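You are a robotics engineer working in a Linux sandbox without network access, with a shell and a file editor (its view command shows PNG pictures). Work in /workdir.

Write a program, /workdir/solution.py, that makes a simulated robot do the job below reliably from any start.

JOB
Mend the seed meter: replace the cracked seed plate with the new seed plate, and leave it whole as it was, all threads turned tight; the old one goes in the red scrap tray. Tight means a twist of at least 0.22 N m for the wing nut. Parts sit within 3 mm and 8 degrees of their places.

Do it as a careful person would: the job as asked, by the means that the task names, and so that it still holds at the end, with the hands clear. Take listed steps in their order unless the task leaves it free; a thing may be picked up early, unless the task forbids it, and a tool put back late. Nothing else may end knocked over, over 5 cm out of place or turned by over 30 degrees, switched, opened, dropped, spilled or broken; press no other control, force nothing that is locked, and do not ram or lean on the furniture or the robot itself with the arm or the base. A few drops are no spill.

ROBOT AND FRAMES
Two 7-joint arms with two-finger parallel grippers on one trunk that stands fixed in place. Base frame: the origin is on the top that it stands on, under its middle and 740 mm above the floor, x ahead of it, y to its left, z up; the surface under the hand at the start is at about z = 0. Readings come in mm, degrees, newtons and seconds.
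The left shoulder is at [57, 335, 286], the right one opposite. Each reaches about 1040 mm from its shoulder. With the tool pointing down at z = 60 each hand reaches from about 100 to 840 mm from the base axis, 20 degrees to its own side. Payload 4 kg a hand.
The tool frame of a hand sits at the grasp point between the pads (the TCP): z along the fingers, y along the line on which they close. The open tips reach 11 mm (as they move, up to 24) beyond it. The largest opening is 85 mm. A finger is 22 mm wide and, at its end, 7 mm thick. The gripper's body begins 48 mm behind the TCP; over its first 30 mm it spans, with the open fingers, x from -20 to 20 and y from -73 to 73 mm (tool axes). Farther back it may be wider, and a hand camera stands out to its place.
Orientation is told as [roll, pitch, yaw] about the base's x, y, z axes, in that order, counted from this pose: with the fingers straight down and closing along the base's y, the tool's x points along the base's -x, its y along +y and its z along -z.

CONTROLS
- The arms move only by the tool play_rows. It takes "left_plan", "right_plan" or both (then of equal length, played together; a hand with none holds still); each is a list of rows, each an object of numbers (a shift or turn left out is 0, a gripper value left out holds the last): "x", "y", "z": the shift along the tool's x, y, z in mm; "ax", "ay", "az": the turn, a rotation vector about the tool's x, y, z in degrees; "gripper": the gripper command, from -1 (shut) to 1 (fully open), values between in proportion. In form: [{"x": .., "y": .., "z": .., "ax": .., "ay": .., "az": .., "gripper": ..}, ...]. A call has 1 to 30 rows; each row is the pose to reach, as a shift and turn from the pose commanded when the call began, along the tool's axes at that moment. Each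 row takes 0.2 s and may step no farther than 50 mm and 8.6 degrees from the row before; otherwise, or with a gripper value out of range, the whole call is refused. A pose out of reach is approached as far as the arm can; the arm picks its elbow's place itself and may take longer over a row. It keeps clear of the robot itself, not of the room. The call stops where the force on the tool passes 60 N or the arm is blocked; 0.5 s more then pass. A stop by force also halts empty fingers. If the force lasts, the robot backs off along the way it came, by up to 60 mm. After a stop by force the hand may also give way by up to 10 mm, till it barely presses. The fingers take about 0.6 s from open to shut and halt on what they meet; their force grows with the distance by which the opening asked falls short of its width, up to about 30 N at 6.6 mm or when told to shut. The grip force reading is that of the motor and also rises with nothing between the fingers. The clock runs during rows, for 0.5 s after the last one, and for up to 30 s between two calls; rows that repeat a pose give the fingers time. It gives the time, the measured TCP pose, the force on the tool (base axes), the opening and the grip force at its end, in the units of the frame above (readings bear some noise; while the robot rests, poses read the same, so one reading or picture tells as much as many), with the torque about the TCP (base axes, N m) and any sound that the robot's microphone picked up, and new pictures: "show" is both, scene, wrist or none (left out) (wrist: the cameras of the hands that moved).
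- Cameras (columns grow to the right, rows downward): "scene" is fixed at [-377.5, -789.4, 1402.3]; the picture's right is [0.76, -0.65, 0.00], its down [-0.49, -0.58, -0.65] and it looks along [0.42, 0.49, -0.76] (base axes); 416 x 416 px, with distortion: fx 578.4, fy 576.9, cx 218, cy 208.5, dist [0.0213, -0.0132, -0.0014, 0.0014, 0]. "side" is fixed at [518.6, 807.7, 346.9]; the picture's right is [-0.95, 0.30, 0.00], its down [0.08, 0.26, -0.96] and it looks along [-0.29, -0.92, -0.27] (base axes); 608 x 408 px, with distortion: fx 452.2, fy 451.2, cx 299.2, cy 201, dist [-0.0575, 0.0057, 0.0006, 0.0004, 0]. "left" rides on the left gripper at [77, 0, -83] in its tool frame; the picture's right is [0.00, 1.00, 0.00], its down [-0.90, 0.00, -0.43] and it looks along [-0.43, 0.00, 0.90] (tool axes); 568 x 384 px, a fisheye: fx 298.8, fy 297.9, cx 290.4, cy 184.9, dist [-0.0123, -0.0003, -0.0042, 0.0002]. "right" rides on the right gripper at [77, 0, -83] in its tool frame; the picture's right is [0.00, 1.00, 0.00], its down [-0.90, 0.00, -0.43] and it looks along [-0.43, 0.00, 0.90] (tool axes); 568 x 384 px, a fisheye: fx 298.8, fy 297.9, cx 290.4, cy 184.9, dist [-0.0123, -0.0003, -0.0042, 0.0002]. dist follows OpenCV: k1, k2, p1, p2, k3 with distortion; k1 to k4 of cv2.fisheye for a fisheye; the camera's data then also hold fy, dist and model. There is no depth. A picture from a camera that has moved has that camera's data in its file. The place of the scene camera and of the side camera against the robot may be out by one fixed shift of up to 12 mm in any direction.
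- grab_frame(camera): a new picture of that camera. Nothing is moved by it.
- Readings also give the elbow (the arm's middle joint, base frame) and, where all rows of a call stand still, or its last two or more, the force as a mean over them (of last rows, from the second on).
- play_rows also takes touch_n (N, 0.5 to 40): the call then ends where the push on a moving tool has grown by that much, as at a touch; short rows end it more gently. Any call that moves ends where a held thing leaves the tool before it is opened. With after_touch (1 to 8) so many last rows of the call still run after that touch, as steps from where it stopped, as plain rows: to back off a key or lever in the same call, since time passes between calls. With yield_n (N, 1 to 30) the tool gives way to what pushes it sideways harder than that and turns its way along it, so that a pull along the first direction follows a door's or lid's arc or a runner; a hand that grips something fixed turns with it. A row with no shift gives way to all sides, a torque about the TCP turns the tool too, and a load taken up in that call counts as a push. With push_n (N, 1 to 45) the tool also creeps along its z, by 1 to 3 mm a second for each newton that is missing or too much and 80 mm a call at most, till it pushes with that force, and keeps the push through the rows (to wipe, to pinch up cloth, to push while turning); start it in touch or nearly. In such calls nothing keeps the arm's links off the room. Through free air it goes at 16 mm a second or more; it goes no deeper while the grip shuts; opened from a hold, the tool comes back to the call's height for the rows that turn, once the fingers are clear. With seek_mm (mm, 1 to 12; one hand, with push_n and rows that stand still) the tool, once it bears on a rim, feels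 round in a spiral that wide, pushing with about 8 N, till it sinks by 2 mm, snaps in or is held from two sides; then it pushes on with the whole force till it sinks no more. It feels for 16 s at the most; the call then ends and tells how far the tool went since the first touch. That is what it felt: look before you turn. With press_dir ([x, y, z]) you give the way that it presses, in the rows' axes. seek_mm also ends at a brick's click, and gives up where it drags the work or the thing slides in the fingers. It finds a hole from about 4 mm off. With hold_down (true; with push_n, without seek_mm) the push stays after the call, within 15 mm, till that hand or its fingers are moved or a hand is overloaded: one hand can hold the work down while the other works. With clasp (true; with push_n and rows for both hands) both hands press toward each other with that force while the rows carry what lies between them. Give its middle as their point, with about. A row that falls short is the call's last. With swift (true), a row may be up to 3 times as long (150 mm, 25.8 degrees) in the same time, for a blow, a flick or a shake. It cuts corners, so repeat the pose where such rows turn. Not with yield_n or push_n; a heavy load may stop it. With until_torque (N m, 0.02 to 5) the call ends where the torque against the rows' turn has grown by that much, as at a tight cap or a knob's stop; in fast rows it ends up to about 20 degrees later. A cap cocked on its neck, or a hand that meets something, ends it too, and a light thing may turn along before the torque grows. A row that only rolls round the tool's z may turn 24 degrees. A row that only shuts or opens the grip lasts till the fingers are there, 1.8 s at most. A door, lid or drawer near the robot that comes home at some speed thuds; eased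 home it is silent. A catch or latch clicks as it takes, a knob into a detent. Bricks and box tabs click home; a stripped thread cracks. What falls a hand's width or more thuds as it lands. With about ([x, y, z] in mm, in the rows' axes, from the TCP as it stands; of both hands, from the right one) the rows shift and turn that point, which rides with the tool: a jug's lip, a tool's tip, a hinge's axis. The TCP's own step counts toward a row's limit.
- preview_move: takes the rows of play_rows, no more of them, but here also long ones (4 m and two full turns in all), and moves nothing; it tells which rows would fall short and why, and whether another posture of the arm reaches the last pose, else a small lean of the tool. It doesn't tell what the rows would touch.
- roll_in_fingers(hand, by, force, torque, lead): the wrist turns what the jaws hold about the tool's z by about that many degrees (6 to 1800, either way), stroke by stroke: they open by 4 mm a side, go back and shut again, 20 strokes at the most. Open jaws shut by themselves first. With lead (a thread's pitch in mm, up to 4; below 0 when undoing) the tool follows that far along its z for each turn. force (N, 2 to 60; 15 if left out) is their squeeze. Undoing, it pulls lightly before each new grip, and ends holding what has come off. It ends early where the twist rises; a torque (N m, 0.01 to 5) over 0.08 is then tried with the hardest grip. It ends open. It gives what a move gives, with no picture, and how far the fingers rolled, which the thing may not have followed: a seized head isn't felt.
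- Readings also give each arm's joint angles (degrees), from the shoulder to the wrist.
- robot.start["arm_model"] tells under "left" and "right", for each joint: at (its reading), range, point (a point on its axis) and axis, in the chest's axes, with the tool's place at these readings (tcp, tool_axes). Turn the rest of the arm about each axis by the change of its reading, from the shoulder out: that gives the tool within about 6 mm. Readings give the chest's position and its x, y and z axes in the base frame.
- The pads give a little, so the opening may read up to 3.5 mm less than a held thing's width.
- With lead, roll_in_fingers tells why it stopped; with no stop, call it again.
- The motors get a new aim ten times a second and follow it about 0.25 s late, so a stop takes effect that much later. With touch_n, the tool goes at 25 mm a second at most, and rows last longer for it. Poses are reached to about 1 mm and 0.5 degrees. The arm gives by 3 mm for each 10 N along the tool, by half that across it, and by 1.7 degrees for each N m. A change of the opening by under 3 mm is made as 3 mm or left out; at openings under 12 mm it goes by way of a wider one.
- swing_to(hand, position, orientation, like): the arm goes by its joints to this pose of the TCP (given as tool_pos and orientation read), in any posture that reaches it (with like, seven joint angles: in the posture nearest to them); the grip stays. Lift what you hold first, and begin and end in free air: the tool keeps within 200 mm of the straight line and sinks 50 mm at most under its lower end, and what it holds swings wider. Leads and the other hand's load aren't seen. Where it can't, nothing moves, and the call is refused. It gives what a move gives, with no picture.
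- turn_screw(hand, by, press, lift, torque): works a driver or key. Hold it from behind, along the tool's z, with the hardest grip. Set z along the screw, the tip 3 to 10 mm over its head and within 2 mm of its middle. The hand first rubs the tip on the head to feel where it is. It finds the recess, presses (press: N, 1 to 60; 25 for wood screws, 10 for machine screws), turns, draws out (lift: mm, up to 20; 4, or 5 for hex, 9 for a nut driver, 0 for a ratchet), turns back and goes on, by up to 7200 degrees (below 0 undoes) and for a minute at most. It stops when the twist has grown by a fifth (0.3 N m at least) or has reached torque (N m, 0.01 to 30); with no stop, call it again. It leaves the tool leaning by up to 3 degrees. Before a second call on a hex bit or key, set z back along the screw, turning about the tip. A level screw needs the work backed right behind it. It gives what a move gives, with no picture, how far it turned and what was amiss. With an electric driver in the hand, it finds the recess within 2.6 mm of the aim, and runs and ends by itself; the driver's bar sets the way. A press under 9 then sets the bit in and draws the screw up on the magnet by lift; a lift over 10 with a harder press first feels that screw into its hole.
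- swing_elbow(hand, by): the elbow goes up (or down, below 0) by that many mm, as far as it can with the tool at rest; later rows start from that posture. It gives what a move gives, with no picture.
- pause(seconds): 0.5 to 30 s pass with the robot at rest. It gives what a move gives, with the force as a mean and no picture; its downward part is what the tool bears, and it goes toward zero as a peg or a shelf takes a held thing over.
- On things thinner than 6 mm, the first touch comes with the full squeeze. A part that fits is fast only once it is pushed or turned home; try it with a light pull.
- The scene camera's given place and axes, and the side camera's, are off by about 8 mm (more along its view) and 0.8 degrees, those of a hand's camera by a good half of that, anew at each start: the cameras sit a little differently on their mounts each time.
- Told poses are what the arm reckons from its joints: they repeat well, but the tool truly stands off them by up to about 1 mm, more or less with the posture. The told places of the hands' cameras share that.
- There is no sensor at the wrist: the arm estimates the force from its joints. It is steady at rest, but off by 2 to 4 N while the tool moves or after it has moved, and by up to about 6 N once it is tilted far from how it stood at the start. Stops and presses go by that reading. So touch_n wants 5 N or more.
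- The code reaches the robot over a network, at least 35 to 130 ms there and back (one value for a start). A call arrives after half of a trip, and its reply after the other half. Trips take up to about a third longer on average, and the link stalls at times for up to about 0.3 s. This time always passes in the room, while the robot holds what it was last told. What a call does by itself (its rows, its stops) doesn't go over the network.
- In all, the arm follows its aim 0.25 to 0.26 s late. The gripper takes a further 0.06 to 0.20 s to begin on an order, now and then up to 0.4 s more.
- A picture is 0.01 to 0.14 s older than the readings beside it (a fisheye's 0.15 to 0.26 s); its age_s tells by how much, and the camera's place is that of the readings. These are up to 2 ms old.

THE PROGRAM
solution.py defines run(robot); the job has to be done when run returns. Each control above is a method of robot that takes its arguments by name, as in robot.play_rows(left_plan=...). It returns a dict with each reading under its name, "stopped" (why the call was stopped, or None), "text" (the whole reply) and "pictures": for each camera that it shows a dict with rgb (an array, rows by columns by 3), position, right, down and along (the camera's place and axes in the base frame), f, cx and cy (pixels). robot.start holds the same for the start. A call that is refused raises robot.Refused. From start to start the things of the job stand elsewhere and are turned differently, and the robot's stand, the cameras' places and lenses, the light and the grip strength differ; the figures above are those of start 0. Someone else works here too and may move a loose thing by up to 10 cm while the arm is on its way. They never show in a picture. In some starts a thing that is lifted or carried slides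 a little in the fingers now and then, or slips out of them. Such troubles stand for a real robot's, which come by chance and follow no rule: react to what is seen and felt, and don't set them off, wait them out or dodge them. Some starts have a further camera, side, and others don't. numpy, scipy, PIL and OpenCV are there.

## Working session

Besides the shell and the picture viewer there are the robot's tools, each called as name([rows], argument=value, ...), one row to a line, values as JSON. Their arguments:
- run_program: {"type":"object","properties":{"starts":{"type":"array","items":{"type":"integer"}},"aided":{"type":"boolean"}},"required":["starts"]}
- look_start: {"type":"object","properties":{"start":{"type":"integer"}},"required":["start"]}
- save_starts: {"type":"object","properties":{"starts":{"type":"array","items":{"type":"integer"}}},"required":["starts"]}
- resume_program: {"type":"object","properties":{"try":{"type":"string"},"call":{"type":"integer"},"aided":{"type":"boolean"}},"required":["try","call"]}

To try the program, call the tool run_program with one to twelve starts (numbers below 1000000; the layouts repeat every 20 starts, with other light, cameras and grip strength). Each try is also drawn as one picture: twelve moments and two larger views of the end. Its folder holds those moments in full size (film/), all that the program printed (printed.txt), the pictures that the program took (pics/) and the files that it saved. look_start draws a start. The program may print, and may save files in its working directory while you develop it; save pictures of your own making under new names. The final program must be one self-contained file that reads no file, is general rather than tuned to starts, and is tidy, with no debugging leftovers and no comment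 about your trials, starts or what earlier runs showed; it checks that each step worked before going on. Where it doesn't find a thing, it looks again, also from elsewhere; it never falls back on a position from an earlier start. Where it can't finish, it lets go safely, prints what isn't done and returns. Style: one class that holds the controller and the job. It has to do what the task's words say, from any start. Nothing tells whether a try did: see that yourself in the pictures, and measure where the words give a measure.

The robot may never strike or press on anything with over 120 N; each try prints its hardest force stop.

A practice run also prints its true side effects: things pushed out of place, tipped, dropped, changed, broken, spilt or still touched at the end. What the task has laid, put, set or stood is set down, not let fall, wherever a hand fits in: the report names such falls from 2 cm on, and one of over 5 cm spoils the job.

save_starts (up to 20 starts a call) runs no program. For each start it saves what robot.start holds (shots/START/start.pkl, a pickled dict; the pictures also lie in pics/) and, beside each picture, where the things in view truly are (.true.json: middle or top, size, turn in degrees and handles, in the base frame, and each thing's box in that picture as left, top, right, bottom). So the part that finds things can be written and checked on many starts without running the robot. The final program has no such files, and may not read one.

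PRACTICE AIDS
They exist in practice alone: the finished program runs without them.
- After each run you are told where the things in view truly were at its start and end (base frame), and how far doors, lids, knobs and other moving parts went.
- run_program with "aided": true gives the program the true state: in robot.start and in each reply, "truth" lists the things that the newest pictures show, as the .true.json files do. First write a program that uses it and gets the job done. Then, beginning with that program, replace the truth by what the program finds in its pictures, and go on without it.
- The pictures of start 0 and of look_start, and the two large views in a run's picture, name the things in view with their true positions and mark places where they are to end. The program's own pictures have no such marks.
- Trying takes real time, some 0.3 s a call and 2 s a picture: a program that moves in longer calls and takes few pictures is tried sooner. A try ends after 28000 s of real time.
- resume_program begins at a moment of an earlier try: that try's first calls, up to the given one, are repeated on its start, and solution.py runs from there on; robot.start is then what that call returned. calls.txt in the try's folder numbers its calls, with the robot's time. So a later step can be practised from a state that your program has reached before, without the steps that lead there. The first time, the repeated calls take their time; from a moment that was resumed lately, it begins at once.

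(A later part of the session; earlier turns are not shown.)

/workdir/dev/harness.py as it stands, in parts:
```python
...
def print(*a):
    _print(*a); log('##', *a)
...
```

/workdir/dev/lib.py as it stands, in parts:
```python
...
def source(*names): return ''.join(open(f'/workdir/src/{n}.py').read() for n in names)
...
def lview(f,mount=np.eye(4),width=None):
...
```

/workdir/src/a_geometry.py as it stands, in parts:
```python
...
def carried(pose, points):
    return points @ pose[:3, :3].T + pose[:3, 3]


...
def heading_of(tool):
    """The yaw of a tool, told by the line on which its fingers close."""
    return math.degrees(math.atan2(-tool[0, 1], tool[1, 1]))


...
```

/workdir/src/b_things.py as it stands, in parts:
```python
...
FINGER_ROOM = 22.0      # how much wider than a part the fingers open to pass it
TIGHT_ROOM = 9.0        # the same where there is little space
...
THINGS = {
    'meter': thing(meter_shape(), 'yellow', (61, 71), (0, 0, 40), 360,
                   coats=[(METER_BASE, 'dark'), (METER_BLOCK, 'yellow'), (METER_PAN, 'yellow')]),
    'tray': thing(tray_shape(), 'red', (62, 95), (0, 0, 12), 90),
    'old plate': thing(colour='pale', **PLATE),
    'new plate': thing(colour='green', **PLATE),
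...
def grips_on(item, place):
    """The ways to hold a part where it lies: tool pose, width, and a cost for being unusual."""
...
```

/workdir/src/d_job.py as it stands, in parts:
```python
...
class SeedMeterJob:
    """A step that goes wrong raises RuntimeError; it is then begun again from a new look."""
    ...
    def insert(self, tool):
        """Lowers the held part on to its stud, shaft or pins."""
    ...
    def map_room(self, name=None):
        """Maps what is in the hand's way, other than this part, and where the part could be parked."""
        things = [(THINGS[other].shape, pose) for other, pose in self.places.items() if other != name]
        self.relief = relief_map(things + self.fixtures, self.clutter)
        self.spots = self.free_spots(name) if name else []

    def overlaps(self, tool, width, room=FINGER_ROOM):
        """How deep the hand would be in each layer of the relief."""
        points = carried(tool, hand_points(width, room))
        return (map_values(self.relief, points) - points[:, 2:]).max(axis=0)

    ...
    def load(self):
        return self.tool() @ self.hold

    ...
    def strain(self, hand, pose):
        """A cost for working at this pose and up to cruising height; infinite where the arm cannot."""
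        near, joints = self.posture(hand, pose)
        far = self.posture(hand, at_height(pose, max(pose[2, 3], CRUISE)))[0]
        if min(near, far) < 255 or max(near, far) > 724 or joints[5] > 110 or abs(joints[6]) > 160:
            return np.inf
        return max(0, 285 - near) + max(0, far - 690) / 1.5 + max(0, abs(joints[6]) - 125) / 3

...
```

```bash
cd /workdir; cat src/c_vision.py
```

```text
# ---------------------------------------------------------------- pictures

BENCH_COLOUR = np.array([100.0, 124.0, 150.0])
RESTING = (5, 5, 0.3, 0.3, 0.3, 8)      # how far a fit may shift and turn a thing that rests on a flat top
LOOSE = (5, 5, 5, 15, 15, 15)           # and one that may lie any way


def colour_masks(rgb):
    """Sorts the pixels by colour, with the blue bench as the reference for white and brightness."""
    hue, strength, value = cv2.split(cv2.cvtColor(rgb, cv2.COLOR_RGB2HSV))
    bench = (abs(hue - 212) < 22) & (strength > 0.17) & (value > 60)
    if bench.sum() > 2000:
        rgb = (rgb * BENCH_COLOUR / np.median(rgb[bench], axis=0)).astype(np.float32)
        hue, strength, value = cv2.split(cv2.cvtColor(rgb, cv2.COLOR_RGB2HSV))
    masks = {
        'bench': (abs(hue - 212) < 25) & (strength > 0.2) & (value > 70),
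        'green': (abs(hue - 132) < 38) & (strength > 0.25) & (value > 35),
        'red': (abs(wrapped(hue - 3)) < 17) & (strength > 0.35) & (value > 50),
        'yellow': (abs(hue - 48) < 26) & (strength > 0.3) & (value > 45),
        'pale': (strength < 0.24) & (value > 120),
        'dark': (strength < 0.35) & (value < 105),
        'glare': (strength < 0.24) & (value >= 105),
        'cream': 3 * rgb[..., 0] - 2 * rgb[..., 2] > 140,
    }
    return {name: mask.astype(np.float32) for name, mask in masks.items()}


def make_view(picture, tool, opening):
    """A hand camera's picture, made ready for matching colours and edges."""
    rgb = cv2.GaussianBlur(picture['rgb'].astype(np.float32), (0, 0), 0.6)
    tone = np.sqrt(rgb * 255)
    dx, dy = (cv2.Sobel(tone, cv2.CV_32F, *order) / 8 for order in ((1, 0), (0, 1)))
    energy = (dx * dx + dy * dy).sum(axis=2)
    grain = max(2.0, 2.5 * math.sqrt(np.median(energy)))
    lines = np.dstack([(dx * dx - dy * dy).sum(axis=2), (2 * dx * dy).sum(axis=2)])
    told = shift(*picture['position'])
    axes = np.column_stack([picture['right'], picture['down'], picture['along']])
    told[:3, :3] = Rotation.from_matrix(axes).as_matrix()
    return SimpleNamespace(
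        rgb=rgb, masks=colour_masks(cv2.GaussianBlur(rgb, (0, 0), 0.8)), grain=grain,
        lines=lines / (energy + 4 * grain ** 2)[..., None], told=told, eye=told,
        tool=tool, fingers=hand_shape(opening), bend=np.r_[np.asarray(picture['dist'])[::-1], 1.0],
        focal=np.array([picture['f'], picture['fy']]), centre=np.array([picture['cx'], picture['cy']]))


def mounted(view, mount):
    """The view with the camera's true seat on the hand."""
    return SimpleNamespace(**{**vars(view), 'eye': view.told @ mount})


def project(view, points):
    local = (points - view.eye[:3, 3]) @ view.eye[:3, :3]
    radius = np.hypot(local[..., 0], local[..., 1]) + 1e-9
    angle = np.minimum(np.arctan2(radius, local[..., 2]), 1.5)
    scale = angle * np.polyval(view.bend, angle ** 2) / radius
    return local[..., :2] * scale[..., None] * view.focal + view.centre


def in_frame(view, pixels, margin=3):
    height, width = view.rgb.shape[:2]
    inside = ((pixels >= margin) & (pixels < [width - 1 - margin, height - 1 - margin])).all(axis=-1)
    return inside & (np.linalg.norm((pixels - view.centre) / view.focal, axis=-1) < 1.02)


def sample(image, pixels, how=cv2.INTER_LINEAR):
    """The image at a two-dimensional array of pixels."""
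    return cv2.remap(image, pixels.astype(np.float32), None, how, borderMode=cv2.BORDER_REPLICATE)


def unhidden(view, points, things):
    """Which of the points the view shows, with the fingers and these (shape, pose) in the way."""
    shown = in_frame(view, project(view, points))
    for shape, pose in [*things, (view.fingers, view.tool)]:
        shown &= first_hit(shape, pose, view.eye[:3, 3], points, 0.3) > 0.995
    return shown


def seen_edges(view, shape, pose, others=()):
    """The shape's edges that the view should show: point, tangent and outward, and which are bold."""
    eye = view.eye[:3, 3]
    edges = shape.edges
    sight = unit(carried(inverse(pose), eye) - edges[:, :3])
    first, second = (edges[:, 6:9] * sight).sum(axis=1), (edges[:, 9:12] * sight).sum(axis=1)
    outline = (first > 0) != (second > 0)
    crease = (np.minimum(first, second) > 0.15) & ((edges[:, 6:9] * edges[:, 9:12]).sum(axis=1) < 0.75)
    keep = (outline | crease) & (abs((edges[:, 3:6] * sight).sum(axis=1)) < 0.95)
    edges, outline, sight = edges[keep], outline[keep], sight[keep]
    outward = unit(np.cross(edges[:, 3:6], sight))
    outward *= np.sign((outward * (edges[:, 6:9] + edges[:, 9:12])).sum(axis=1, keepdims=True))
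    points, beside = carried(pose, edges[:, :3]), carried(pose, edges[:, :3] + outward)
    keep = unhidden(view, points, others) & (first_hit(shape, pose, eye, points, 0.2) > 0.998)
    free = np.isinf(first_hit(shape, pose, eye, beside)) | (edges[:, 12] > 0)
    bold = ((outline & free) | (edges[:, 13] > 0)) & np.isinf(first_hit(view.fingers, view.tool, eye, beside))
    return np.c_[edges[:, :6], outward][keep], bold[keep]


def edge_pixels(view, edges, pose):
    """Where the edges lie in the picture, and their normals there."""
    pixels = project(view, carried(pose, edges[:, :3]))
    along = unit(project(view, carried(pose, edges[:, :3] + 0.1 * edges[:, 3:6])) - pixels)
    return pixels, along[:, ::-1] * [1, -1]


def match_edges(view, pixels, normals, reach):
    """The best step in colour across each edge within reach: its offset, and how clear it is."""
    offsets = np.arange(-reach - 1, reach + 1.01, 0.5)
    across = pixels[:, None] + offsets[:, None] * normals[:, None]
    along = (normals[:, ::-1] * [1, -1])[:, None]
    colours = sum(sample(view.rgb, across + k * along, cv2.INTER_CUBIC) for k in (-1, 0, 1)) / 3
    colours *= 8 / np.sqrt(colours.mean(axis=(1, 2), keepdims=True).clip(20))
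    steps, offsets = np.linalg.norm(colours[:, 2:] - colours[:, :-2], axis=2), offsets[1:-1]
    peaks = (steps[:, 1:-1] >= steps[:, :-2]) & (steps[:, 1:-1] > steps[:, 2:])
    merit = peaks * np.sqrt(steps[:, 1:-1]) * np.exp(-0.5 * (offsets[1:-1] / reach) ** 2)
    best, row = merit.argmax(axis=1) + 1, np.arange(len(pixels))
    before, step, after = steps[row, best - 1], steps[row, best], steps[row, best + 1]
    finer = np.clip(0.25 * (before - after) / np.minimum(before - 2 * step + after, -1e-6), -0.25, 0.25)
    return offsets[best] + finer, peaks[row, best - 1] * np.clip((step / view.grain - 0.7) / 2, 0, 1)


def fit_edges(scene_at, spread, reaches, guess=0.0):
    """Finds the numbers, near zero within their spread, at which a model's edges meet those seen.

    scene_at(numbers) lists (view, shape, pose, others). Also gives the share of the bold edges met.
    """
    spread = np.asarray(spread, float)
    numbers, share = np.zeros(len(spread)) + guess, 0.0
    for reach in reaches:
        found = []
        for view, shape, pose, others in scene_at(numbers):
            edges, bold = seen_edges(view, shape, pose, others)
            pixels, normals = edge_pixels(view, edges, pose)
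            offsets, clear = match_edges(view, pixels, normals, reach) if len(edges) else np.zeros((2, 0))
            found.append((edges[:, :3], pixels + offsets[:, None] * normals, normals, clear, bold))
        _, targets, normals, clear, bold = map(np.concatenate, zip(*found))
        if bold.sum() < 15:
            return numbers, 0.0

        def misses(trial):
            pixels = [project(view, carried(pose, seen[0]))
                      for (view, _, pose, _), seen in zip(scene_at(trial), found)]
            return ((np.vstack(pixels) - targets) * normals).sum(axis=1)

        miss = misses(numbers)
        slopes = np.column_stack([(misses(numbers + step) - miss) / 0.01 for step in 0.01 * np.eye(len(spread))])
        step = np.zeros(len(spread))
        for scale in np.geomspace(reach, reach / 4, 6):
            weights = clear * np.where(bold, 0.25, 0.1) / (1 + ((miss + slopes @ step) / scale) ** 2)
            step = -np.linalg.solve(slopes.T @ (weights[:, None] * slopes) + np.diag(spread ** -2.0),
                                    slopes.T @ (weights * miss) + numbers * spread ** -2.0)
        numbers = numbers + step
        share = float(np.mean(((abs(miss + slopes @ step) < 0.7) & (clear > 0.2))[bold]))
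    return numbers, share


def inner_pixels(view, edges, pose):
    return project(view, carried(pose, edges[:, :3] - 1.5 * edges[:, 6:9]))


def rough_poses(views, item, poses, offsets, others=(), count=5):
    """The few best matches among the poses, each tried at all the offsets."""
    middle, scores = carried(poses[0], item.middle), np.zeros((len(poses), len(offsets)))
    for view in views:
        slides = (project(view, middle + offsets) - project(view, middle))[:, None]
        lines = cv2.GaussianBlur(view.lines, (0, 0), max(0.7, view.focal[0] / math.dist(middle, view.eye[:3, 3])))
        for score, pose in zip(scores, poses):
            edges, bold = seen_edges(view, item.shape, pose, others)
            if bold.sum() >= 15:
                edges, bold = edges[::len(edges) // 150 + 1], bold[::len(edges) // 150 + 1]
                pixels, normals = edge_pixels(view, edges, pose)
                ways = np.c_[normals[:, 0] ** 2 - normals[:, 1] ** 2, 2 * normals.prod(axis=1)]
                weights = np.where(bold, 1.0, 0.6)[:, None]
                score += np.tensordot(sample(lines, pixels + slides), ways * weights / weights.sum())
                score += 0.3 * sample(view.masks[item.colour], inner_pixels(view, edges, pose) + slides).mean(axis=1)
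    return [shift(*offsets[scores[i].argmax()]) @ poses[i] for i in np.argsort(-scores.max(axis=1))[:count]]


def colour_agreement(views, item, pose, others):
    """From 0 to 1: how well the colours inside the thing's outline, and at its marks, bear out this pose."""
    inside, glare, wrong = [], [], [0.0]
    for view in views:
        edges, bold = seen_edges(view, item.shape, pose, others)
        if bold.sum() >= 15:
            pixels = inner_pixels(view, edges[bold], pose)[None]
            inside += list(sample(view.masks[item.colour], pixels)[0])
            glare += list(sample(view.masks['glare'], pixels)[0] * item.shiny)
        for point, is_cream in item.marks:
            point = carried(pose, np.array([point]))
            if unhidden(view, point, [(item.shape, pose), *others])[0]:
                wrong.append(abs(is_cream - sample(view.masks['cream'], project(view, point)[None])[0, 0]))
    if not inside:
        return 0.0
    return min(1.0, 0.2 + 1.6 * np.mean(inside) / max(0.5, 1 - np.mean(glare))) * (1 - 0.5 * np.mean(wrong))


def edge_pose(views, item, pose, spread, others=(), axes=np.eye(4), reaches=(4, 3, 2, 1.5, 1.5)):
    """Fits the thing's pose, which may change by about spread along the axes. Gives the share of edges met, and it."""
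    def scene(step):
        return [(view, item.shape, nudged(pose, step, axes), others) for view in views]

    step, share = fit_edges(scene, spread, reaches)
    return share, nudged(pose, step, axes)


def fine_pose(views, item, pose, spread, others=()):
    """The same, with a merit that also weighs the colours."""
    share, pose = edge_pose(views, item, pose, spread, others)
    return share * colour_agreement(views, item, pose, others), pose


def best_of(matches):
    return max(matches, key=lambda match: match[0], default=(0.0, None))


def offset_grid(reach, step, first=(1, 0, 0), second=(0, 1, 0)):
    steps = np.arange(-reach, reach + step / 2, step)
    return (steps[:, None, None] * first + steps[None, :, None] * second).reshape(-1, 3)


def poses_about(views, item, middle, rests, loose, others=()):
    """Matches for a thing with its middle near this point, and turned like one of the rests.

    Unless it is loose, it keeps the height and the tilt that it is given.
    """
    offsets = offset_grid(12, 2.4)
    if loose:
        offsets = np.vstack([offsets + [0, 0, z] for z in (-10, -5, 0, 5, 10)])
    poses = [shift(*middle) @ rest @ shift(*-item.middle) for rest in rests]
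    spread = LOOSE if loose else RESTING
    matches = [fine_pose(views, item, pose @ twin, spread, others)
               for pose in rough_poses(views, item, poses, offsets, () if loose else others, 6 // len(item.twins) + 2)
               for twin in item.twins]
    return matches + [fine_pose(views, item, best_of(matches)[1], spread, others)]


def plausibility(views, item, pose, others, clutter):
    """Marks down a pose at which the thing would be mostly hidden, sunk into something, or afloat."""
    points = carried(pose, item.shape.points)
    shown = np.mean([unhidden(view, points, others) for view in views])
    gap = min([points[:, 2].min()] + [gap_to(shape, place, points) for shape, place in others])
    sunk = gap < -3 or map_values(clutter, points).min() < -6
    return min(1.0, shown / 0.55) * (0.5 if sunk else 0.8 if gap > 4 else 1.0)


def yaws_of(item, rest):
    """The rest, turned to all the different yaws."""
    period = item.symmetry if tilt_of(rest) < 10 else 360
    return turned_round([at_origin(rest)], 4 if item.patch[1] > 50 else 10, max(period, 1))


# ---------------------------------------------------------------- maps of the bench

BENCH_CELL = 4.0
BENCH_GRID = np.stack(np.meshgrid(np.arange(-156, 660, BENCH_CELL), np.arange(-696, 696, BENCH_CELL), [0.0],
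                                  indexing='ij'), axis=-1)[:, :, 0]


def cell_index(cells, points):
    """The cells of these points in a map of the bench, however fine it is."""
    size = BENCH_CELL * len(BENCH_GRID) / len(cells)
    index = ((points[..., :2] - BENCH_GRID[0, 0, :2] + BENCH_CELL / 2) // size).astype(int)
    index = index.clip(0, np.array(cells.shape[:2]) - 1)
    return index[..., 0], index[..., 1]


def map_values(cells, points):
    return cells[cell_index(cells, points)]


def hidden_cells(view, things, margin, height=0.0):
    """The bench's cells, raised by height, that these (shape, pose) hide when grown by the margin."""
    coarse = BENCH_GRID[1::3, 1::3] + [0, 0, height]
    hidden = np.zeros(coarse.shape[:2], np.uint8)
    for shape, pose in things:
        hits = first_hit(shape, pose, view.eye[:3, 3], coarse.reshape(-1, 3), -margin)
        hidden |= (hits < 1.1).reshape(hidden.shape)
    return cv2.resize(hidden, BENCH_GRID.shape[1::-1], interpolation=cv2.INTER_NEAREST) > 0


def bench_map(view, mask, height=0.0):
    """A mask of the view at the bench's cells, raised by height, and which of these are in sight."""
    pixels = project(view, BENCH_GRID + [0, 0, height])
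    in_sight = in_frame(view, pixels) & ~hidden_cells(view, [(view.fingers, view.tool)], 2.5, height)
    return sample(mask, pixels) * in_sight, in_sight


def room_map(blocked):
    """The distance of each cell from the blocked ones, below zero inside them. Specks don't count."""
    blocked = cv2.morphologyEx(blocked.astype(np.uint8), cv2.MORPH_OPEN, np.ones((3, 3), np.uint8))
    return BENCH_CELL * (cv2.distanceTransform(1 - blocked, cv2.DIST_L2, 5).clip(0, 1000)
                         - cv2.distanceTransform(blocked, cv2.DIST_L2, 5).clip(0, 1000))


def grown(heights, cells):
    return cv2.dilate(heights, cv2.getStructuringElement(cv2.MORPH_ELLIPSE, (2 * cells + 1, 2 * cells + 1)))


def relief_map(things, clutter):
    """The height of all that stands on the bench, in three layers: grown sideways by 2, 6 and 14 mm."""
    heights = cv2.resize((5 * (5 - clutter)).clip(0, 300), None, fx=2, fy=2)
    for shape, pose in things:
        points = carried(pose, shape.points)
        (x0, y0, _), (x1, y1, _) = points.min(axis=0), points.max(axis=0)
        feet = np.mgrid[x0:x1:1.9, y0:y1:1.9, :1].reshape(3, -1).T
        feet[:, 2] = 1e5 * (1 - first_hit(shape, pose, pose[:3, 3] * [1, 1, 0] + [0, 0, 1e5], feet).clip(0, 1))
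        points = np.vstack([points, feet])
        np.maximum.at(heights, cell_index(heights, points), points[:, 2])
    return np.dstack([grown(heights, cells) for cells in (1, 3, 7)])


def unexplained(view, colour, coats):
    """Where the view has this colour, though the (points, colour) of known things don't or have another shade."""
    expected = np.zeros(view.rgb.shape[:2], np.uint8)
    for points, coat in sorted(coats, key=lambda coat: coat[0][:, 2].min()):
        outline = cv2.convexHull(project(view, points).round().astype(np.int32))
        cv2.fillConvexPoly(expected, outline, int(coat == colour))
    if not expected.any():
        return view.masks[colour]
    shade = view.rgb.mean(axis=2)
    unlike = abs(shade / np.median(shade[expected > 0]) - 1) > 0.1
    return view.masks[colour] * np.where(grown(expected, 2) == 0, 1, 0.7 * unlike).astype(np.float32)


def patches(views, item, coats, heights, ceiling, count=6):
    """The few points, at these heights and under the ceiling map, about which the views show the thing's colour."""
    inner, outer = item.patch
    reach = int((outer + 24) / BENCH_CELL)
    radius = BENCH_CELL * np.hypot(*np.mgrid[-reach:reach + 1, -reach:reach + 1])
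    inside, around = (radius >= inner) & (radius <= outer), (radius > outer + 12) & (radius <= outer + 24)
    masks, scores = [unexplained(view, item.colour, coats) for view in views], []
    for height in heights:
        votes, voters = np.sum([bench_map(view, mask, height) for view, mask in zip(views, masks)], axis=0)
        agreed = (votes / np.maximum(voters, 1)) ** 2 * (voters / len(views)) ** 0.25
        scores.append(cv2.filter2D(agreed, -1, inside / inside.sum() - around / around.sum()) * (height <= ceiling))
    scores, found = np.array(scores), []
    while len(found) < count and scores.max() > 0.1:
        level, *cell = np.unravel_index(scores.argmax(), scores.shape)
        found.append(BENCH_GRID[tuple(cell)] + [0, 0, heights[level]])
        scores[:, np.linalg.norm((BENCH_GRID - found[-1])[..., :2], axis=2) < outer + 8] = 0
    return found
```

View /workdir/v/s.png

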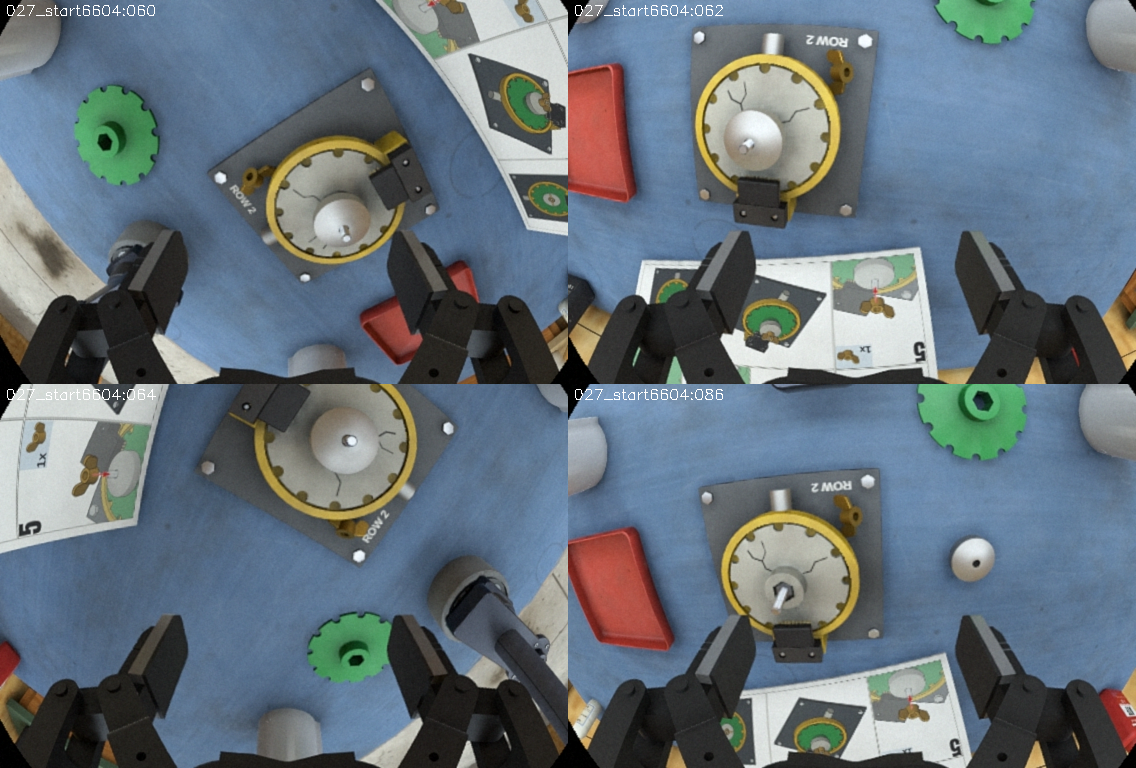

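```bash
cd /workdir; cat src/a_geometry.py; cat dev/lib.py; cat dev/drops.py; cat dev/show.py
```

```text
"""Mends the seed meter: takes it apart, swaps the seed plate and builds it up again.

Lengths are in mm, angles in degrees, and poses are 4 x 4 matrices in the base frame.
"""
import contextlib
import functools
import itertools
import math
from types import SimpleNamespace

import cv2
import numpy as np
from scipy.spatial import ConvexHull
from scipy.spatial.transform import Rotation


# ---------------------------------------------------------------- poses

def shift(x=0.0, y=0.0, z=0.0):
    pose = np.eye(4)
    pose[:3, 3] = x, y, z
    return pose


def turn(x=0.0, y=0.0, z=0.0):
    """The pose that turns by a rotation vector."""
    pose = np.eye(4)
    pose[:3, :3] = cv2.Rodrigues(np.radians([x, y, z]))[0]
    return pose


def motion(step):
    """The pose for a shift and a rotation vector."""
    return shift(*step[:3]) @ turn(*step[3:])


def inverse(pose):
    return np.linalg.inv(pose)


def between(start, end):
    """The shift and rotation vector from one pose to another, in the axes of the first."""
    step = inverse(start) @ end
    return np.r_[step[:3, 3], Rotation.from_matrix(step[:3, :3]).as_rotvec(degrees=True)]


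def nudged(pose, step, axes=np.eye(4)):
    """The pose shifted, and turned about its own origin, along the given axes."""
    frame = axes.copy()
    frame[:3, 3] = pose[:3, 3]
    return frame @ motion(step) @ inverse(frame) @ pose


def is_near(first, second, distance, angle):
    step = between(first, second)
    return np.linalg.norm(step[:3]) < distance and np.linalg.norm(step[3:]) < angle


def way_between(start, end, count):
    """Poses along the straight way from one pose to another, without these two."""
    step = between(start, end)
    return [start @ motion(step * share) for share in np.linspace(0, 1, count + 2)[1:-1]]


def at_height(pose, z):
    return shift(z=z - pose[2, 3]) @ pose


def at_origin(pose):
    return shift(*-pose[:3, 3]) @ pose


def carried(pose, points):
    return points @ pose[:3, :3].T + pose[:3, 3]


def unit(vectors):
    return vectors / (np.linalg.norm(vectors, axis=-1, keepdims=True) + 1e-12)


def wrapped(angle, period=360.0):
    return (angle + period / 2) % period - period / 2


def yaw_of(pose):
    return math.degrees(math.atan2(pose[1, 0] - pose[0, 1], pose[0, 0] + pose[1, 1]))


def heading_of(tool):
    """The yaw of a tool, told by the line on which its fingers close."""
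    return math.degrees(math.atan2(-tool[0, 1], tool[1, 1]))


def tilt_of(pose):
    return math.degrees(math.acos(np.clip(pose[2, 2], -1, 1)))


def tool_pose(position, yaw=0.0, pitch=0.0):
    """A tool pose with the fingers down, leaning by pitch so that the camera goes up."""
    return shift(*position) @ turn(z=yaw) @ turn(y=180 + pitch)


def straightened(tool):
    return tool_pose(tool[:3, 3], heading_of(tool))


def lean_of(tool):
    return 180 - tilt_of(tool)


# ---------------------------------------------------------------- shapes

def circle(radius, corners=32, centre=(0.0, 0.0)):
    angles = np.arange(corners) * 2 * np.pi / corners
    return radius * np.c_[np.cos(angles), np.sin(angles)] + centre


def rectangle(x0, x1, y0, y1):
    return np.array([[x0, y0], [x1, y0], [x1, y1], [x0, y1]], float)


def loft(*layers, kind='solid', pose=np.eye(4), spacing=2.0):
    """A piece of a shape, from (outline, z) layers.

    A 'solid' is convex, has edges and hides what is behind it. A 'shell' or a 'hole' only has
    edges, and a 'filler' only hides. An edge is a row of point, tangent, the normals of the two
    faces that meet there, and two flags for shell and hole.
    """
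    rings = np.array([carried(pose, np.c_[outline, np.full(len(outline), z)]) for outline, z in layers])
    onward = np.roll(rings, -1, axis=1)
    sides = unit(np.cross((onward - rings)[:-1], np.diff(rings, axis=0))) * (-1 if kind == 'hole' else 1)
    cap = np.broadcast_to(pose[:3, 2], rings[:1].shape)
    faces = np.concatenate([-cap, sides, cap])
    lines = np.concatenate([
        np.concatenate([rings, onward, faces[:-1], faces[1:]], axis=2),
        np.concatenate([rings[:-1], rings[1:], np.roll(sides, 1, axis=1), sides], axis=2),
    ][:1 if kind == 'hole' else 2]).reshape(-1, 12)
    spans = lines[:, 3:6] - lines[:, :3]
    counts = np.maximum(1, np.round(np.linalg.norm(spans, axis=1) / spacing)).astype(int)
    line = np.repeat(np.arange(len(lines)), counts)
    share = np.concatenate([(np.arange(count) + 0.5) / count for count in counts])
    edges = np.c_[lines[line, :3] + share[:, None] * spans[line], unit(spans)[line], lines[line, 6:],
                  np.tile([kind == 'shell', kind == 'hole'], (len(line), 1))]
    hulls = []
    if kind in ('solid', 'filler'):
        hulls = [np.unique(ConvexHull(rings.reshape(-1, 3)).equations.round(4), axis=0)]
    return SimpleNamespace(edges=edges[:0 if kind == 'filler' else None], hulls=hulls, points=edges[:, :3])


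def prism(outline, z0, z1, **options):
    return loft((outline, z0), (outline, z1), **options)


def joined(*pieces):
    return SimpleNamespace(edges=np.vstack([piece.edges for piece in pieces]),
                           hulls=[hull for piece in pieces for hull in piece.hulls],
                           points=np.vstack([piece.points for piece in pieces]))


def first_hit(shape, pose, origin, targets, shrink=0.0):
    """Where the rays from origin enter the shape, as shares of the way to their targets."""
    back = inverse(pose)
    origin, targets = carried(back, origin), carried(back, targets)
    nearest = np.full(len(targets), np.inf)
    for hull in shape.hulls:
        start = hull[:, :3] @ origin + hull[:, 3] + shrink
        fall = (origin - targets) @ hull[:, :3].T + 1e-9
        share = start / fall
        enter = np.where(fall > 0, share, -np.inf).max(axis=1)
        leave = np.where(fall < 0, share, np.inf).min(axis=1)
        nearest = np.minimum(nearest, np.where((enter < leave) & (leave > 0), enter, np.inf))
    return nearest


def gap_to(shape, pose, points):
    """How far at least the nearest of the points is from the shape."""
    points = carried(inverse(pose), points)
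    return min((points @ hull[:, :3].T + hull[:, 3]).max(axis=1).min() for hull in shape.hulls)


import pickle,glob,sys,time
def source(*names): return ''.join(open(f'/workdir/src/{n}.py').read() for n in names)
exec(source('a_geometry','b_things','c_vision'),globals())
_s=pickle.load(open('/workdir/shots/0/start.pkl','rb'))
def _tool(st,h):
    T=shift(*st[h+'_tool_pos']); T[:3,:3]=Rotation.from_euler('xyz',st[h+'_orientation'],degrees=True).as_matrix()@np.diag([-1,1,-1.]); return T
CAM=inverse(_tool(_s,'left'))@make_view(_s['pictures']['left'],np.eye(4),85).told
def lview(f,mount=np.eye(4),width=None):
    d=pickle.load(open(f,'rb')); st=d['state']; pic=d['pic']
    if 'tool' in d: T=d['tool']; width=d['width']; mount=d['mount']
    elif 'left_tool_pos' in st:
        h=min(('left','right'),key=lambda h: np.linalg.norm(np.array(st[h+'_tool_pos'])-pic['position'])); T=_tool(st,h); width=st[h+'_gripper_width']
    else: T=None; width=width or 85
    v=mounted(make_view(pic,T,width),mount); v.raw=pic['rgb']; v.name=f; v.width=width
    if T is None: v.tool=v.told@inverse(CAM)
    v.truth={t['name']:t for t in (d.get('truth') or []) if 'centre' in t}; v.data=d
    return v
def overlay(view,shape,pose,others=(),size=400,pad=10,gamma=.7):
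    e,b=seen_edges(view,shape,pose,others); uv=project(view,carried(pose,e[:,:3])); al=project(view,carried(pose,shape.points))
    lo=np.clip(al.min(0)-pad,0,[540,360]).astype(int); hi=np.maximum(np.minimum(al.max(0)+pad,[568,384]).astype(int),lo+20)
    sc=size/max(hi-lo); im=np.ascontiguousarray(view.raw[lo[1]:hi[1],lo[0]:hi[0],::-1]); im=(255*(im/255.)**gamma).astype(np.uint8)
    im=cv2.resize(im,None,fx=sc,fy=sc,interpolation=cv2.INTER_CUBIC)
    for p,k in zip(uv,b): cv2.circle(im,tuple(np.round(((p-lo+.5)*sc-.5)*16).astype(int).tolist()),18,(255,0,255) if k else (255,255,0),-1,cv2.LINE_AA,4)
    cv2.putText(im,getattr(view,'name','')[-26:],(2,12),0,.4,(0,255,255),1)
    return im
def tile(ims,cols,out):
    H=max(i.shape[0] for i in ims);W=max(i.shape[1] for i in ims)
    ims=[cv2.copyMakeBorder(i,0,H-i.shape[0],0,W-i.shape[1],0) for i in ims]
    while len(ims)%cols: ims.append(np.zeros_like(ims[0]))
    cv2.imwrite(out,np.vstack([np.hstack(ims[i:i+cols]) for i in range(0,len(ims),cols)]))
np.set_printoptions(precision=2,suppress=True,linewidth=200)

class Drops(Dev):
    left = 5; done = []
    def play(self, steps, opening=None, **options):
        who = [f.name for f in traceback.extract_stack()]
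        if not hasattr(self, 'rng'): self.rng = np.random.default_rng(int(self.state['left_tool_pos'][0] * 10) + SEED)
        if self.held and self.left and not options and who[-2] == 'move' and who[-3] in ('lift', 'put_down') and lean_of(self.tool()) < 20 and self.held not in self.fallen and self.done.count(self.held) < 2 and self.done[-1:] != [self.held] \
                and self.rng.random() < CHANCE.get(self.held, 0.2) * (0.6 if who[-3] == 'lift' else 1.2):
            orig = steps; self.left -= 1; name = self.held; n = len(steps); k = int(self.rng.integers(n // 2 if who[-3] == 'lift' else 1, n))
            steps = [np.array(s, float) for s in steps[:k + 1]]; steps += [steps[-1]] * 2
            wobble = np.r_[self.rng.normal(0, 2.5, 2), 0, self.rng.normal(0, 3, 2), 0]
            plan = self.rows([s + wobble * (i >= k - 1) for i, s in enumerate(steps)]); rows = plan[f'{self.hand}_plan']
            rows[max(0, k - 1)]['gripper'] = min(1, (self.width + 25) / 42.5 - 1)
            self.held = None
            try: self.call('play_rows', **plan)
            except RuntimeError: self.held = name; self.left += 1; return super().play(orig, opening, **options)
            self.held = name
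            self.done = self.done + [name]; t = self.truth[TN[name]]; print('DROP', name, who[-3], self.count, (t['centre'] - self.places['meter'][:3, 3]).round(), t['tilt'])
            return super().play([np.zeros(6)] * 2, 0)
        return super().play(steps, opening, **options)
    def tighten_nut(self): self.fit('nut')
    def inspect(self): pass

SEED = 3
CHANCE = {'nut': 0.6, 'cone': 0.4, 'brush': 0.4, 'old plate': 0.25, 'new plate': 0.25}
def run(robot):
    job = Drops(robot)
    try: job.run()
    except SystemError: print('GUARD')
    except Exception: print(traceback.format_exc()[-900:])
    print('sim', job.state['time_s'], 'real', round(time.time() - job.t0), 'calls', job.count)
# show.py out cols scale try:call ...   raw pictures from harness pickles
import sys, pickle, numpy as np, cv2
out, cols, sc = sys.argv[1], int(sys.argv[2]), float(sys.argv[3]); ims=[]
for a in sys.argv[4:]:
    t,c = a.split(':'); p = pickle.load(open(f'runs/{t}/p{int(c):03d}.pkl','rb'))
    im = cv2.resize(p['pic']['rgb'][:,:,::-1].copy(), None, fx=sc, fy=sc, interpolation=cv2.INTER_CUBIC); cv2.putText(im,a,(5,15),0,0.5,(255,255,255),1); ims.append(im)
while len(ims)%cols: ims.append(ims[0]*0)
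cv2.imwrite(out, np.vstack([np.hstack(ims[i:i+cols]) for i in range(0,len(ims),cols)]))
```

```bash
cd /workdir; cat > dev/g1.py <<'EOF'
import sys; sys.path.insert(0,'/workdir/dev')
from lib import *; from lib import _s
exec(source('d_job'),globals())
t='027_start6604'
ss=sorted(glob.glob(f'runs/{t}/s*.pk')); st=pickle.load(open(ss[1],'rb'))
j=SeedMeterJob(SimpleNamespace(start=_s)); vars(j).update(st)
v=lview(f'runs/{t}/p092.pkl'); j.view=v; j.places=v.data['places']
print(j.places['nut'], j.places['meter'])
j.map_room('nut')
item,place=THINGS['nut'],j.places['nut']
rows=[]
for (pick,width,cost),room in itertools.product(grips_on(item,place),(FINGER_ROOM,TIGHT_ROOM)):
    rows.append((j.overlaps(pick,width,room)[0]+.5,width,room,round(heading_of(pick)),round(math.degrees(math.asin(pick[2,0]))),cost,j.strain('left',pick),j.strain('right',pick),pick[:3,3].round()))
rows.sort(key=lambda r:r[0])
for r in rows[:40]: print(r)
print(len(rows))
for p in item.pinches: print(carried(place,np.array(p,float)).round().tolist())
EOF
OMP_NUM_THREADS=1 python3 dev/g1.py
```

```text
[[  0.99   0.08   0.11 182.05]
 [  0.14  -0.61  -0.78  20.32]
 [  0.01   0.79  -0.61  22.41]
 [  0.     0.     0.     1.  ]] [[  1.     0.01   0.   240.03]
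 [ -0.01   1.    -0.   -50.06]
 [ -0.     0.     1.    -0.03]
 [  0.     0.     0.     1.  ]]
(np.float64(37.237134723514785), 44, 22.0, 98, 0, 40, 0.0, 9.058218822164955, array([183.,  11.,  28.]))
(np.float64(37.237134723514785), 44, 9.0, 98, 0, 40, 0.0, 9.058218822164955, array([183.,  11.,  28.]))
(np.float64(37.237134723514785), 44, 22.0, 98, 0, 20, 0.0, 8.93391815769767, array([184.,   6.,  28.]))
(np.float64(37.237134723514785), 44, 9.0, 98, 0, 20, 0.0, 8.93391815769767, array([184.,   6.,  28.]))
(np.float64(37.237134723514785), 44, 22.0, 98, 0, 40, 0.0, 8.806524693016152, array([185.,   1.,  28.]))
(np.float64(37.237134723514785), 44, 9.0, 98, 0, 40, 0.0, 8.806524693016152, array([185.,   1.,  28.]))
(np.float64(37.23713472351479), 44, 22.0, -82, 0, 40, inf, 0.0, array([185.,   1.,  28.]))
(np.float64(37.23713472351479), 44, 9.0, -82, 0, 40, inf, 0.0, array([185.,   1.,  28.]))
(np.float64(37.23713472351479), 44, 22.0, -82, 0, 20, inf, 0.0, array([184.,   6.,  28.]))
(np.float64(37.23713472351479), 44, 9.0, -82, 0, 20, inf, 0.0, array([184.,   6.,  28.]))
(np.float64(37.23713472351479), 44, 22.0, -82, 0, 40, inf, 0.0, array([183.,  11.,  28.]))
(np.float64(37.23713472351479), 44, 9.0, -82, 0, 40, inf, 0.0, array([183.,  11.,  28.]))
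(np.float64(37.56896086391801), 44, 22.0, -82, -8, 20, inf, 0.0, array([184.,   9.,  27.]))
(np.float64(37.56896086391801), 44, 9.0, -82, -8, 20, inf, 0.0, array([184.,   9.,  27.]))
(np.float64(37.56896086391801), 44, 22.0, 98, 8, 20, 0.0, 9.959612005114073, array([184.,   9.,  27.]))
(np.float64(37.56896086391801), 44, 9.0, 98, 8, 20, 0.0, 9.959612005114073, array([184.,   9.,  27.]))
(np.float64(37.99682536487977), 44, 22.0, -82, -40, 40, inf, 0.0, array([183.,  13.,  27.]))
(np.float64(37.99682536487977), 44, 22.0, 98, 40, 40, inf, inf, array([183.,  13.,  27.]))
(np.float64(37.996874955944214), 44, 22.0, 98, -40, 40, 0.0, inf, array([185.,  -0.,  27.]))
(np.float64(37.99687495594422), 44, 22.0, -82, 40, 40, inf, inf, array([185.,  -0.,  27.]))
(np.float64(38.052511095808924), 44, 22.0, -82, 8, 40, inf, 0.0, array([184.,   9.,  28.]))
(np.float64(38.052511095808924), 44, 9.0, -82, 8, 40, inf, 0.0, array([184.,   9.,  28.]))
(np.float64(38.052511095808924), 44, 22.0, 98, -8, 40, 0.0, 7.806718311177282, array([184.,   9.,  28.]))
(np.float64(38.052511095808924), 44, 9.0, 98, -8, 40, 0.0, 7.806718311177282, array([184.,   9.,  28.]))
(np.float64(38.0526026485433), 44, 22.0, -82, -8, 40, inf, 0.0, array([184.,   4.,  28.]))
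(np.float64(38.0526026485433), 44, 9.0, -82, -8, 40, inf, 0.0, array([184.,   4.,  28.]))
(np.float64(38.0526026485433), 44, 22.0, 98, 8, 40, 0.0, 9.85788989915875, array([184.,   4.,  28.]))
(np.float64(38.0526026485433), 44, 9.0, 98, 8, 40, 0.0, 9.85788989915875, array([184.,   4.,  28.]))
(np.float64(38.121280469629795), 44, 22.0, 98, -32, 40, 0.0, inf, array([185.,   2.,  28.]))
(np.float64(38.12128046962981), 44, 22.0, -82, 32, 40, inf, inf, array([185.,   2.,  28.]))
(np.float64(38.26485307159919), 44, 22.0, -82, -8, 40, inf, 0.0, array([183.,  14.,  27.]))
(np.float64(38.26485307159919), 44, 9.0, -82, -8, 40, inf, 0.0, array([183.,  14.,  27.]))
(np.float64(38.2648530715992), 44, 22.0, 98, 8, 40, 0.0, 10.059074502545988, array([183.,  14.,  27.]))
(np.float64(38.2648530715992), 44, 9.0, 98, 8, 40, 0.0, 10.059074502545988, array([183.,  14.,  27.]))
(np.float64(38.3037668068899), 44, 9.0, -82, 32, 40, inf, inf, array([185.,   2.,  28.]))
(np.float64(38.3037668068899), 44, 9.0, 98, -32, 40, 0.0, inf, array([185.,   2.,  28.]))
(np.float64(38.35519351691074), 44, 22.0, -82, 8, 20, inf, 0.0, array([184.,   4.,  27.]))
(np.float64(38.35519351691074), 44, 9.0, -82, 8, 20, inf, 0.0, array([184.,   4.,  27.]))
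(np.float64(38.35519351691074), 44, 22.0, 98, -8, 20, 0.0, 7.651650784628866, array([184.,   4.,  27.]))
(np.float64(38.35519351691074), 44, 9.0, 98, -8, 20, 0.0, 7.651650784628866, array([184.,   4.,  27.]))
132
[[162.0, 3.0, 11.0], [206.0, 9.0, 12.0]]
[[182.0, 21.0, 12.0], [183.0, 10.0, 25.0]]
[[182.0, 20.0, 22.0], [184.0, 7.0, 12.0]]
[[163.0, 8.0, 12.0], [163.0, 5.0, 15.0]]
[[204.0, 13.0, 12.0], [205.0, 11.0, 16.0]]
```

```bash
cd /workdir; ls dev; cat dev/ed.py; ls dev/*resum* 2>/dev/null && cat dev/*resum*; sed -n 50,66p runs/027_start6604/calls.txt | cut -c1-150; grep -n '##\|^==' runs/027_start4402/log.txt
```

```text
b1.py
b2.py
base.py
build.sh
c1.py
charts.py
col.py
crop.py
d1.py
d2.py
dims.pk
dims.py
drops.py
dropset.py
e1.py
e2.py
e3.py
e4.py
e5.py
e6.py
e7.py
e8.py
ed.py
edge.py
f1.py
f2.py
f3.py
f4.py
frun.sh
g1.pk
g1.py
g2.py
g3.py
geo.py
harness.py
l1.py
l2.py
l3.py
l4.py
l5.py
lg.sh
lib.py
m1.py
merits.py
merits2.py
mont.py
n1.py
nutlog.py
off.py
p1.py
p2.py
p3.py
pinch.py
pinchstat.py
show.py
slips.py
slips2.py
spots.py
t1.py
t2.py
A,B,C,D,H='src/a_geometry.py','src/b_things.py','src/c_vision.py','src/d_job.py','dev/harness.py'
def sub(f,a,b):
    s=open(f).read(); assert s.count(a)==1,(f,s.count(a),a); open(f,'w').write(s.replace(a,b))
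def span(f,a,b,new):
    s=open(f).read(); assert s.count(a)==1,(f,s.count(a),a); i=s.index(a); j=s.index(b,i+len(a)); open(f,'w').write(s[:i]+new+s[j:])
50 150.3 s grab_frame
51 151.4 s play_rows
52 151.5 s grab_frame
53 153.1 s play_rows
54 154.5 s play_rows
55 155.3 s play_rows
56 157.1 s play_rows
57 164.2 s swing_to
58 166.2 s play_rows
59 168.8 s play_rows
60 168.9 s grab_frame
61 173.2 s play_rows
62 173.3 s grab_frame
63 175.8 s play_rows
64 176.0 s grab_frame
65 184.4 s play_rows
66 185.6 s play_rows
1:== survey the bench 0.0 call 0
21:== take off the wing nut 40.8 call 14
73:== take off the cone 169.5 call 59
99:== take off the brush 199.3 call 78
123:== put the cracked plate in the scrap tray 221.5 call 95
156:== fit the new plate 262.0 call 118
202:== fit the brush 324.2 call 150
244:== fit the cone 363.0 call 177
263:## fit the cone: the cone slipped out of the fingers
392:== put on and tighten the wing nut 591.6 call 289
410:## put on and tighten the wing nut: the nut slipped out of the fingers
435:## put on and tighten the wing nut: the nut slipped out of the fingers
457:## put on and tighten the wing nut: the nut slipped out of the fingers
623:== check the work 1024.4 call 470
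637:## The seed meter is mended.
638:== withdraw the hand 1037.8 call 478
640:## sim 1041.1 real 1901 calls 479
```

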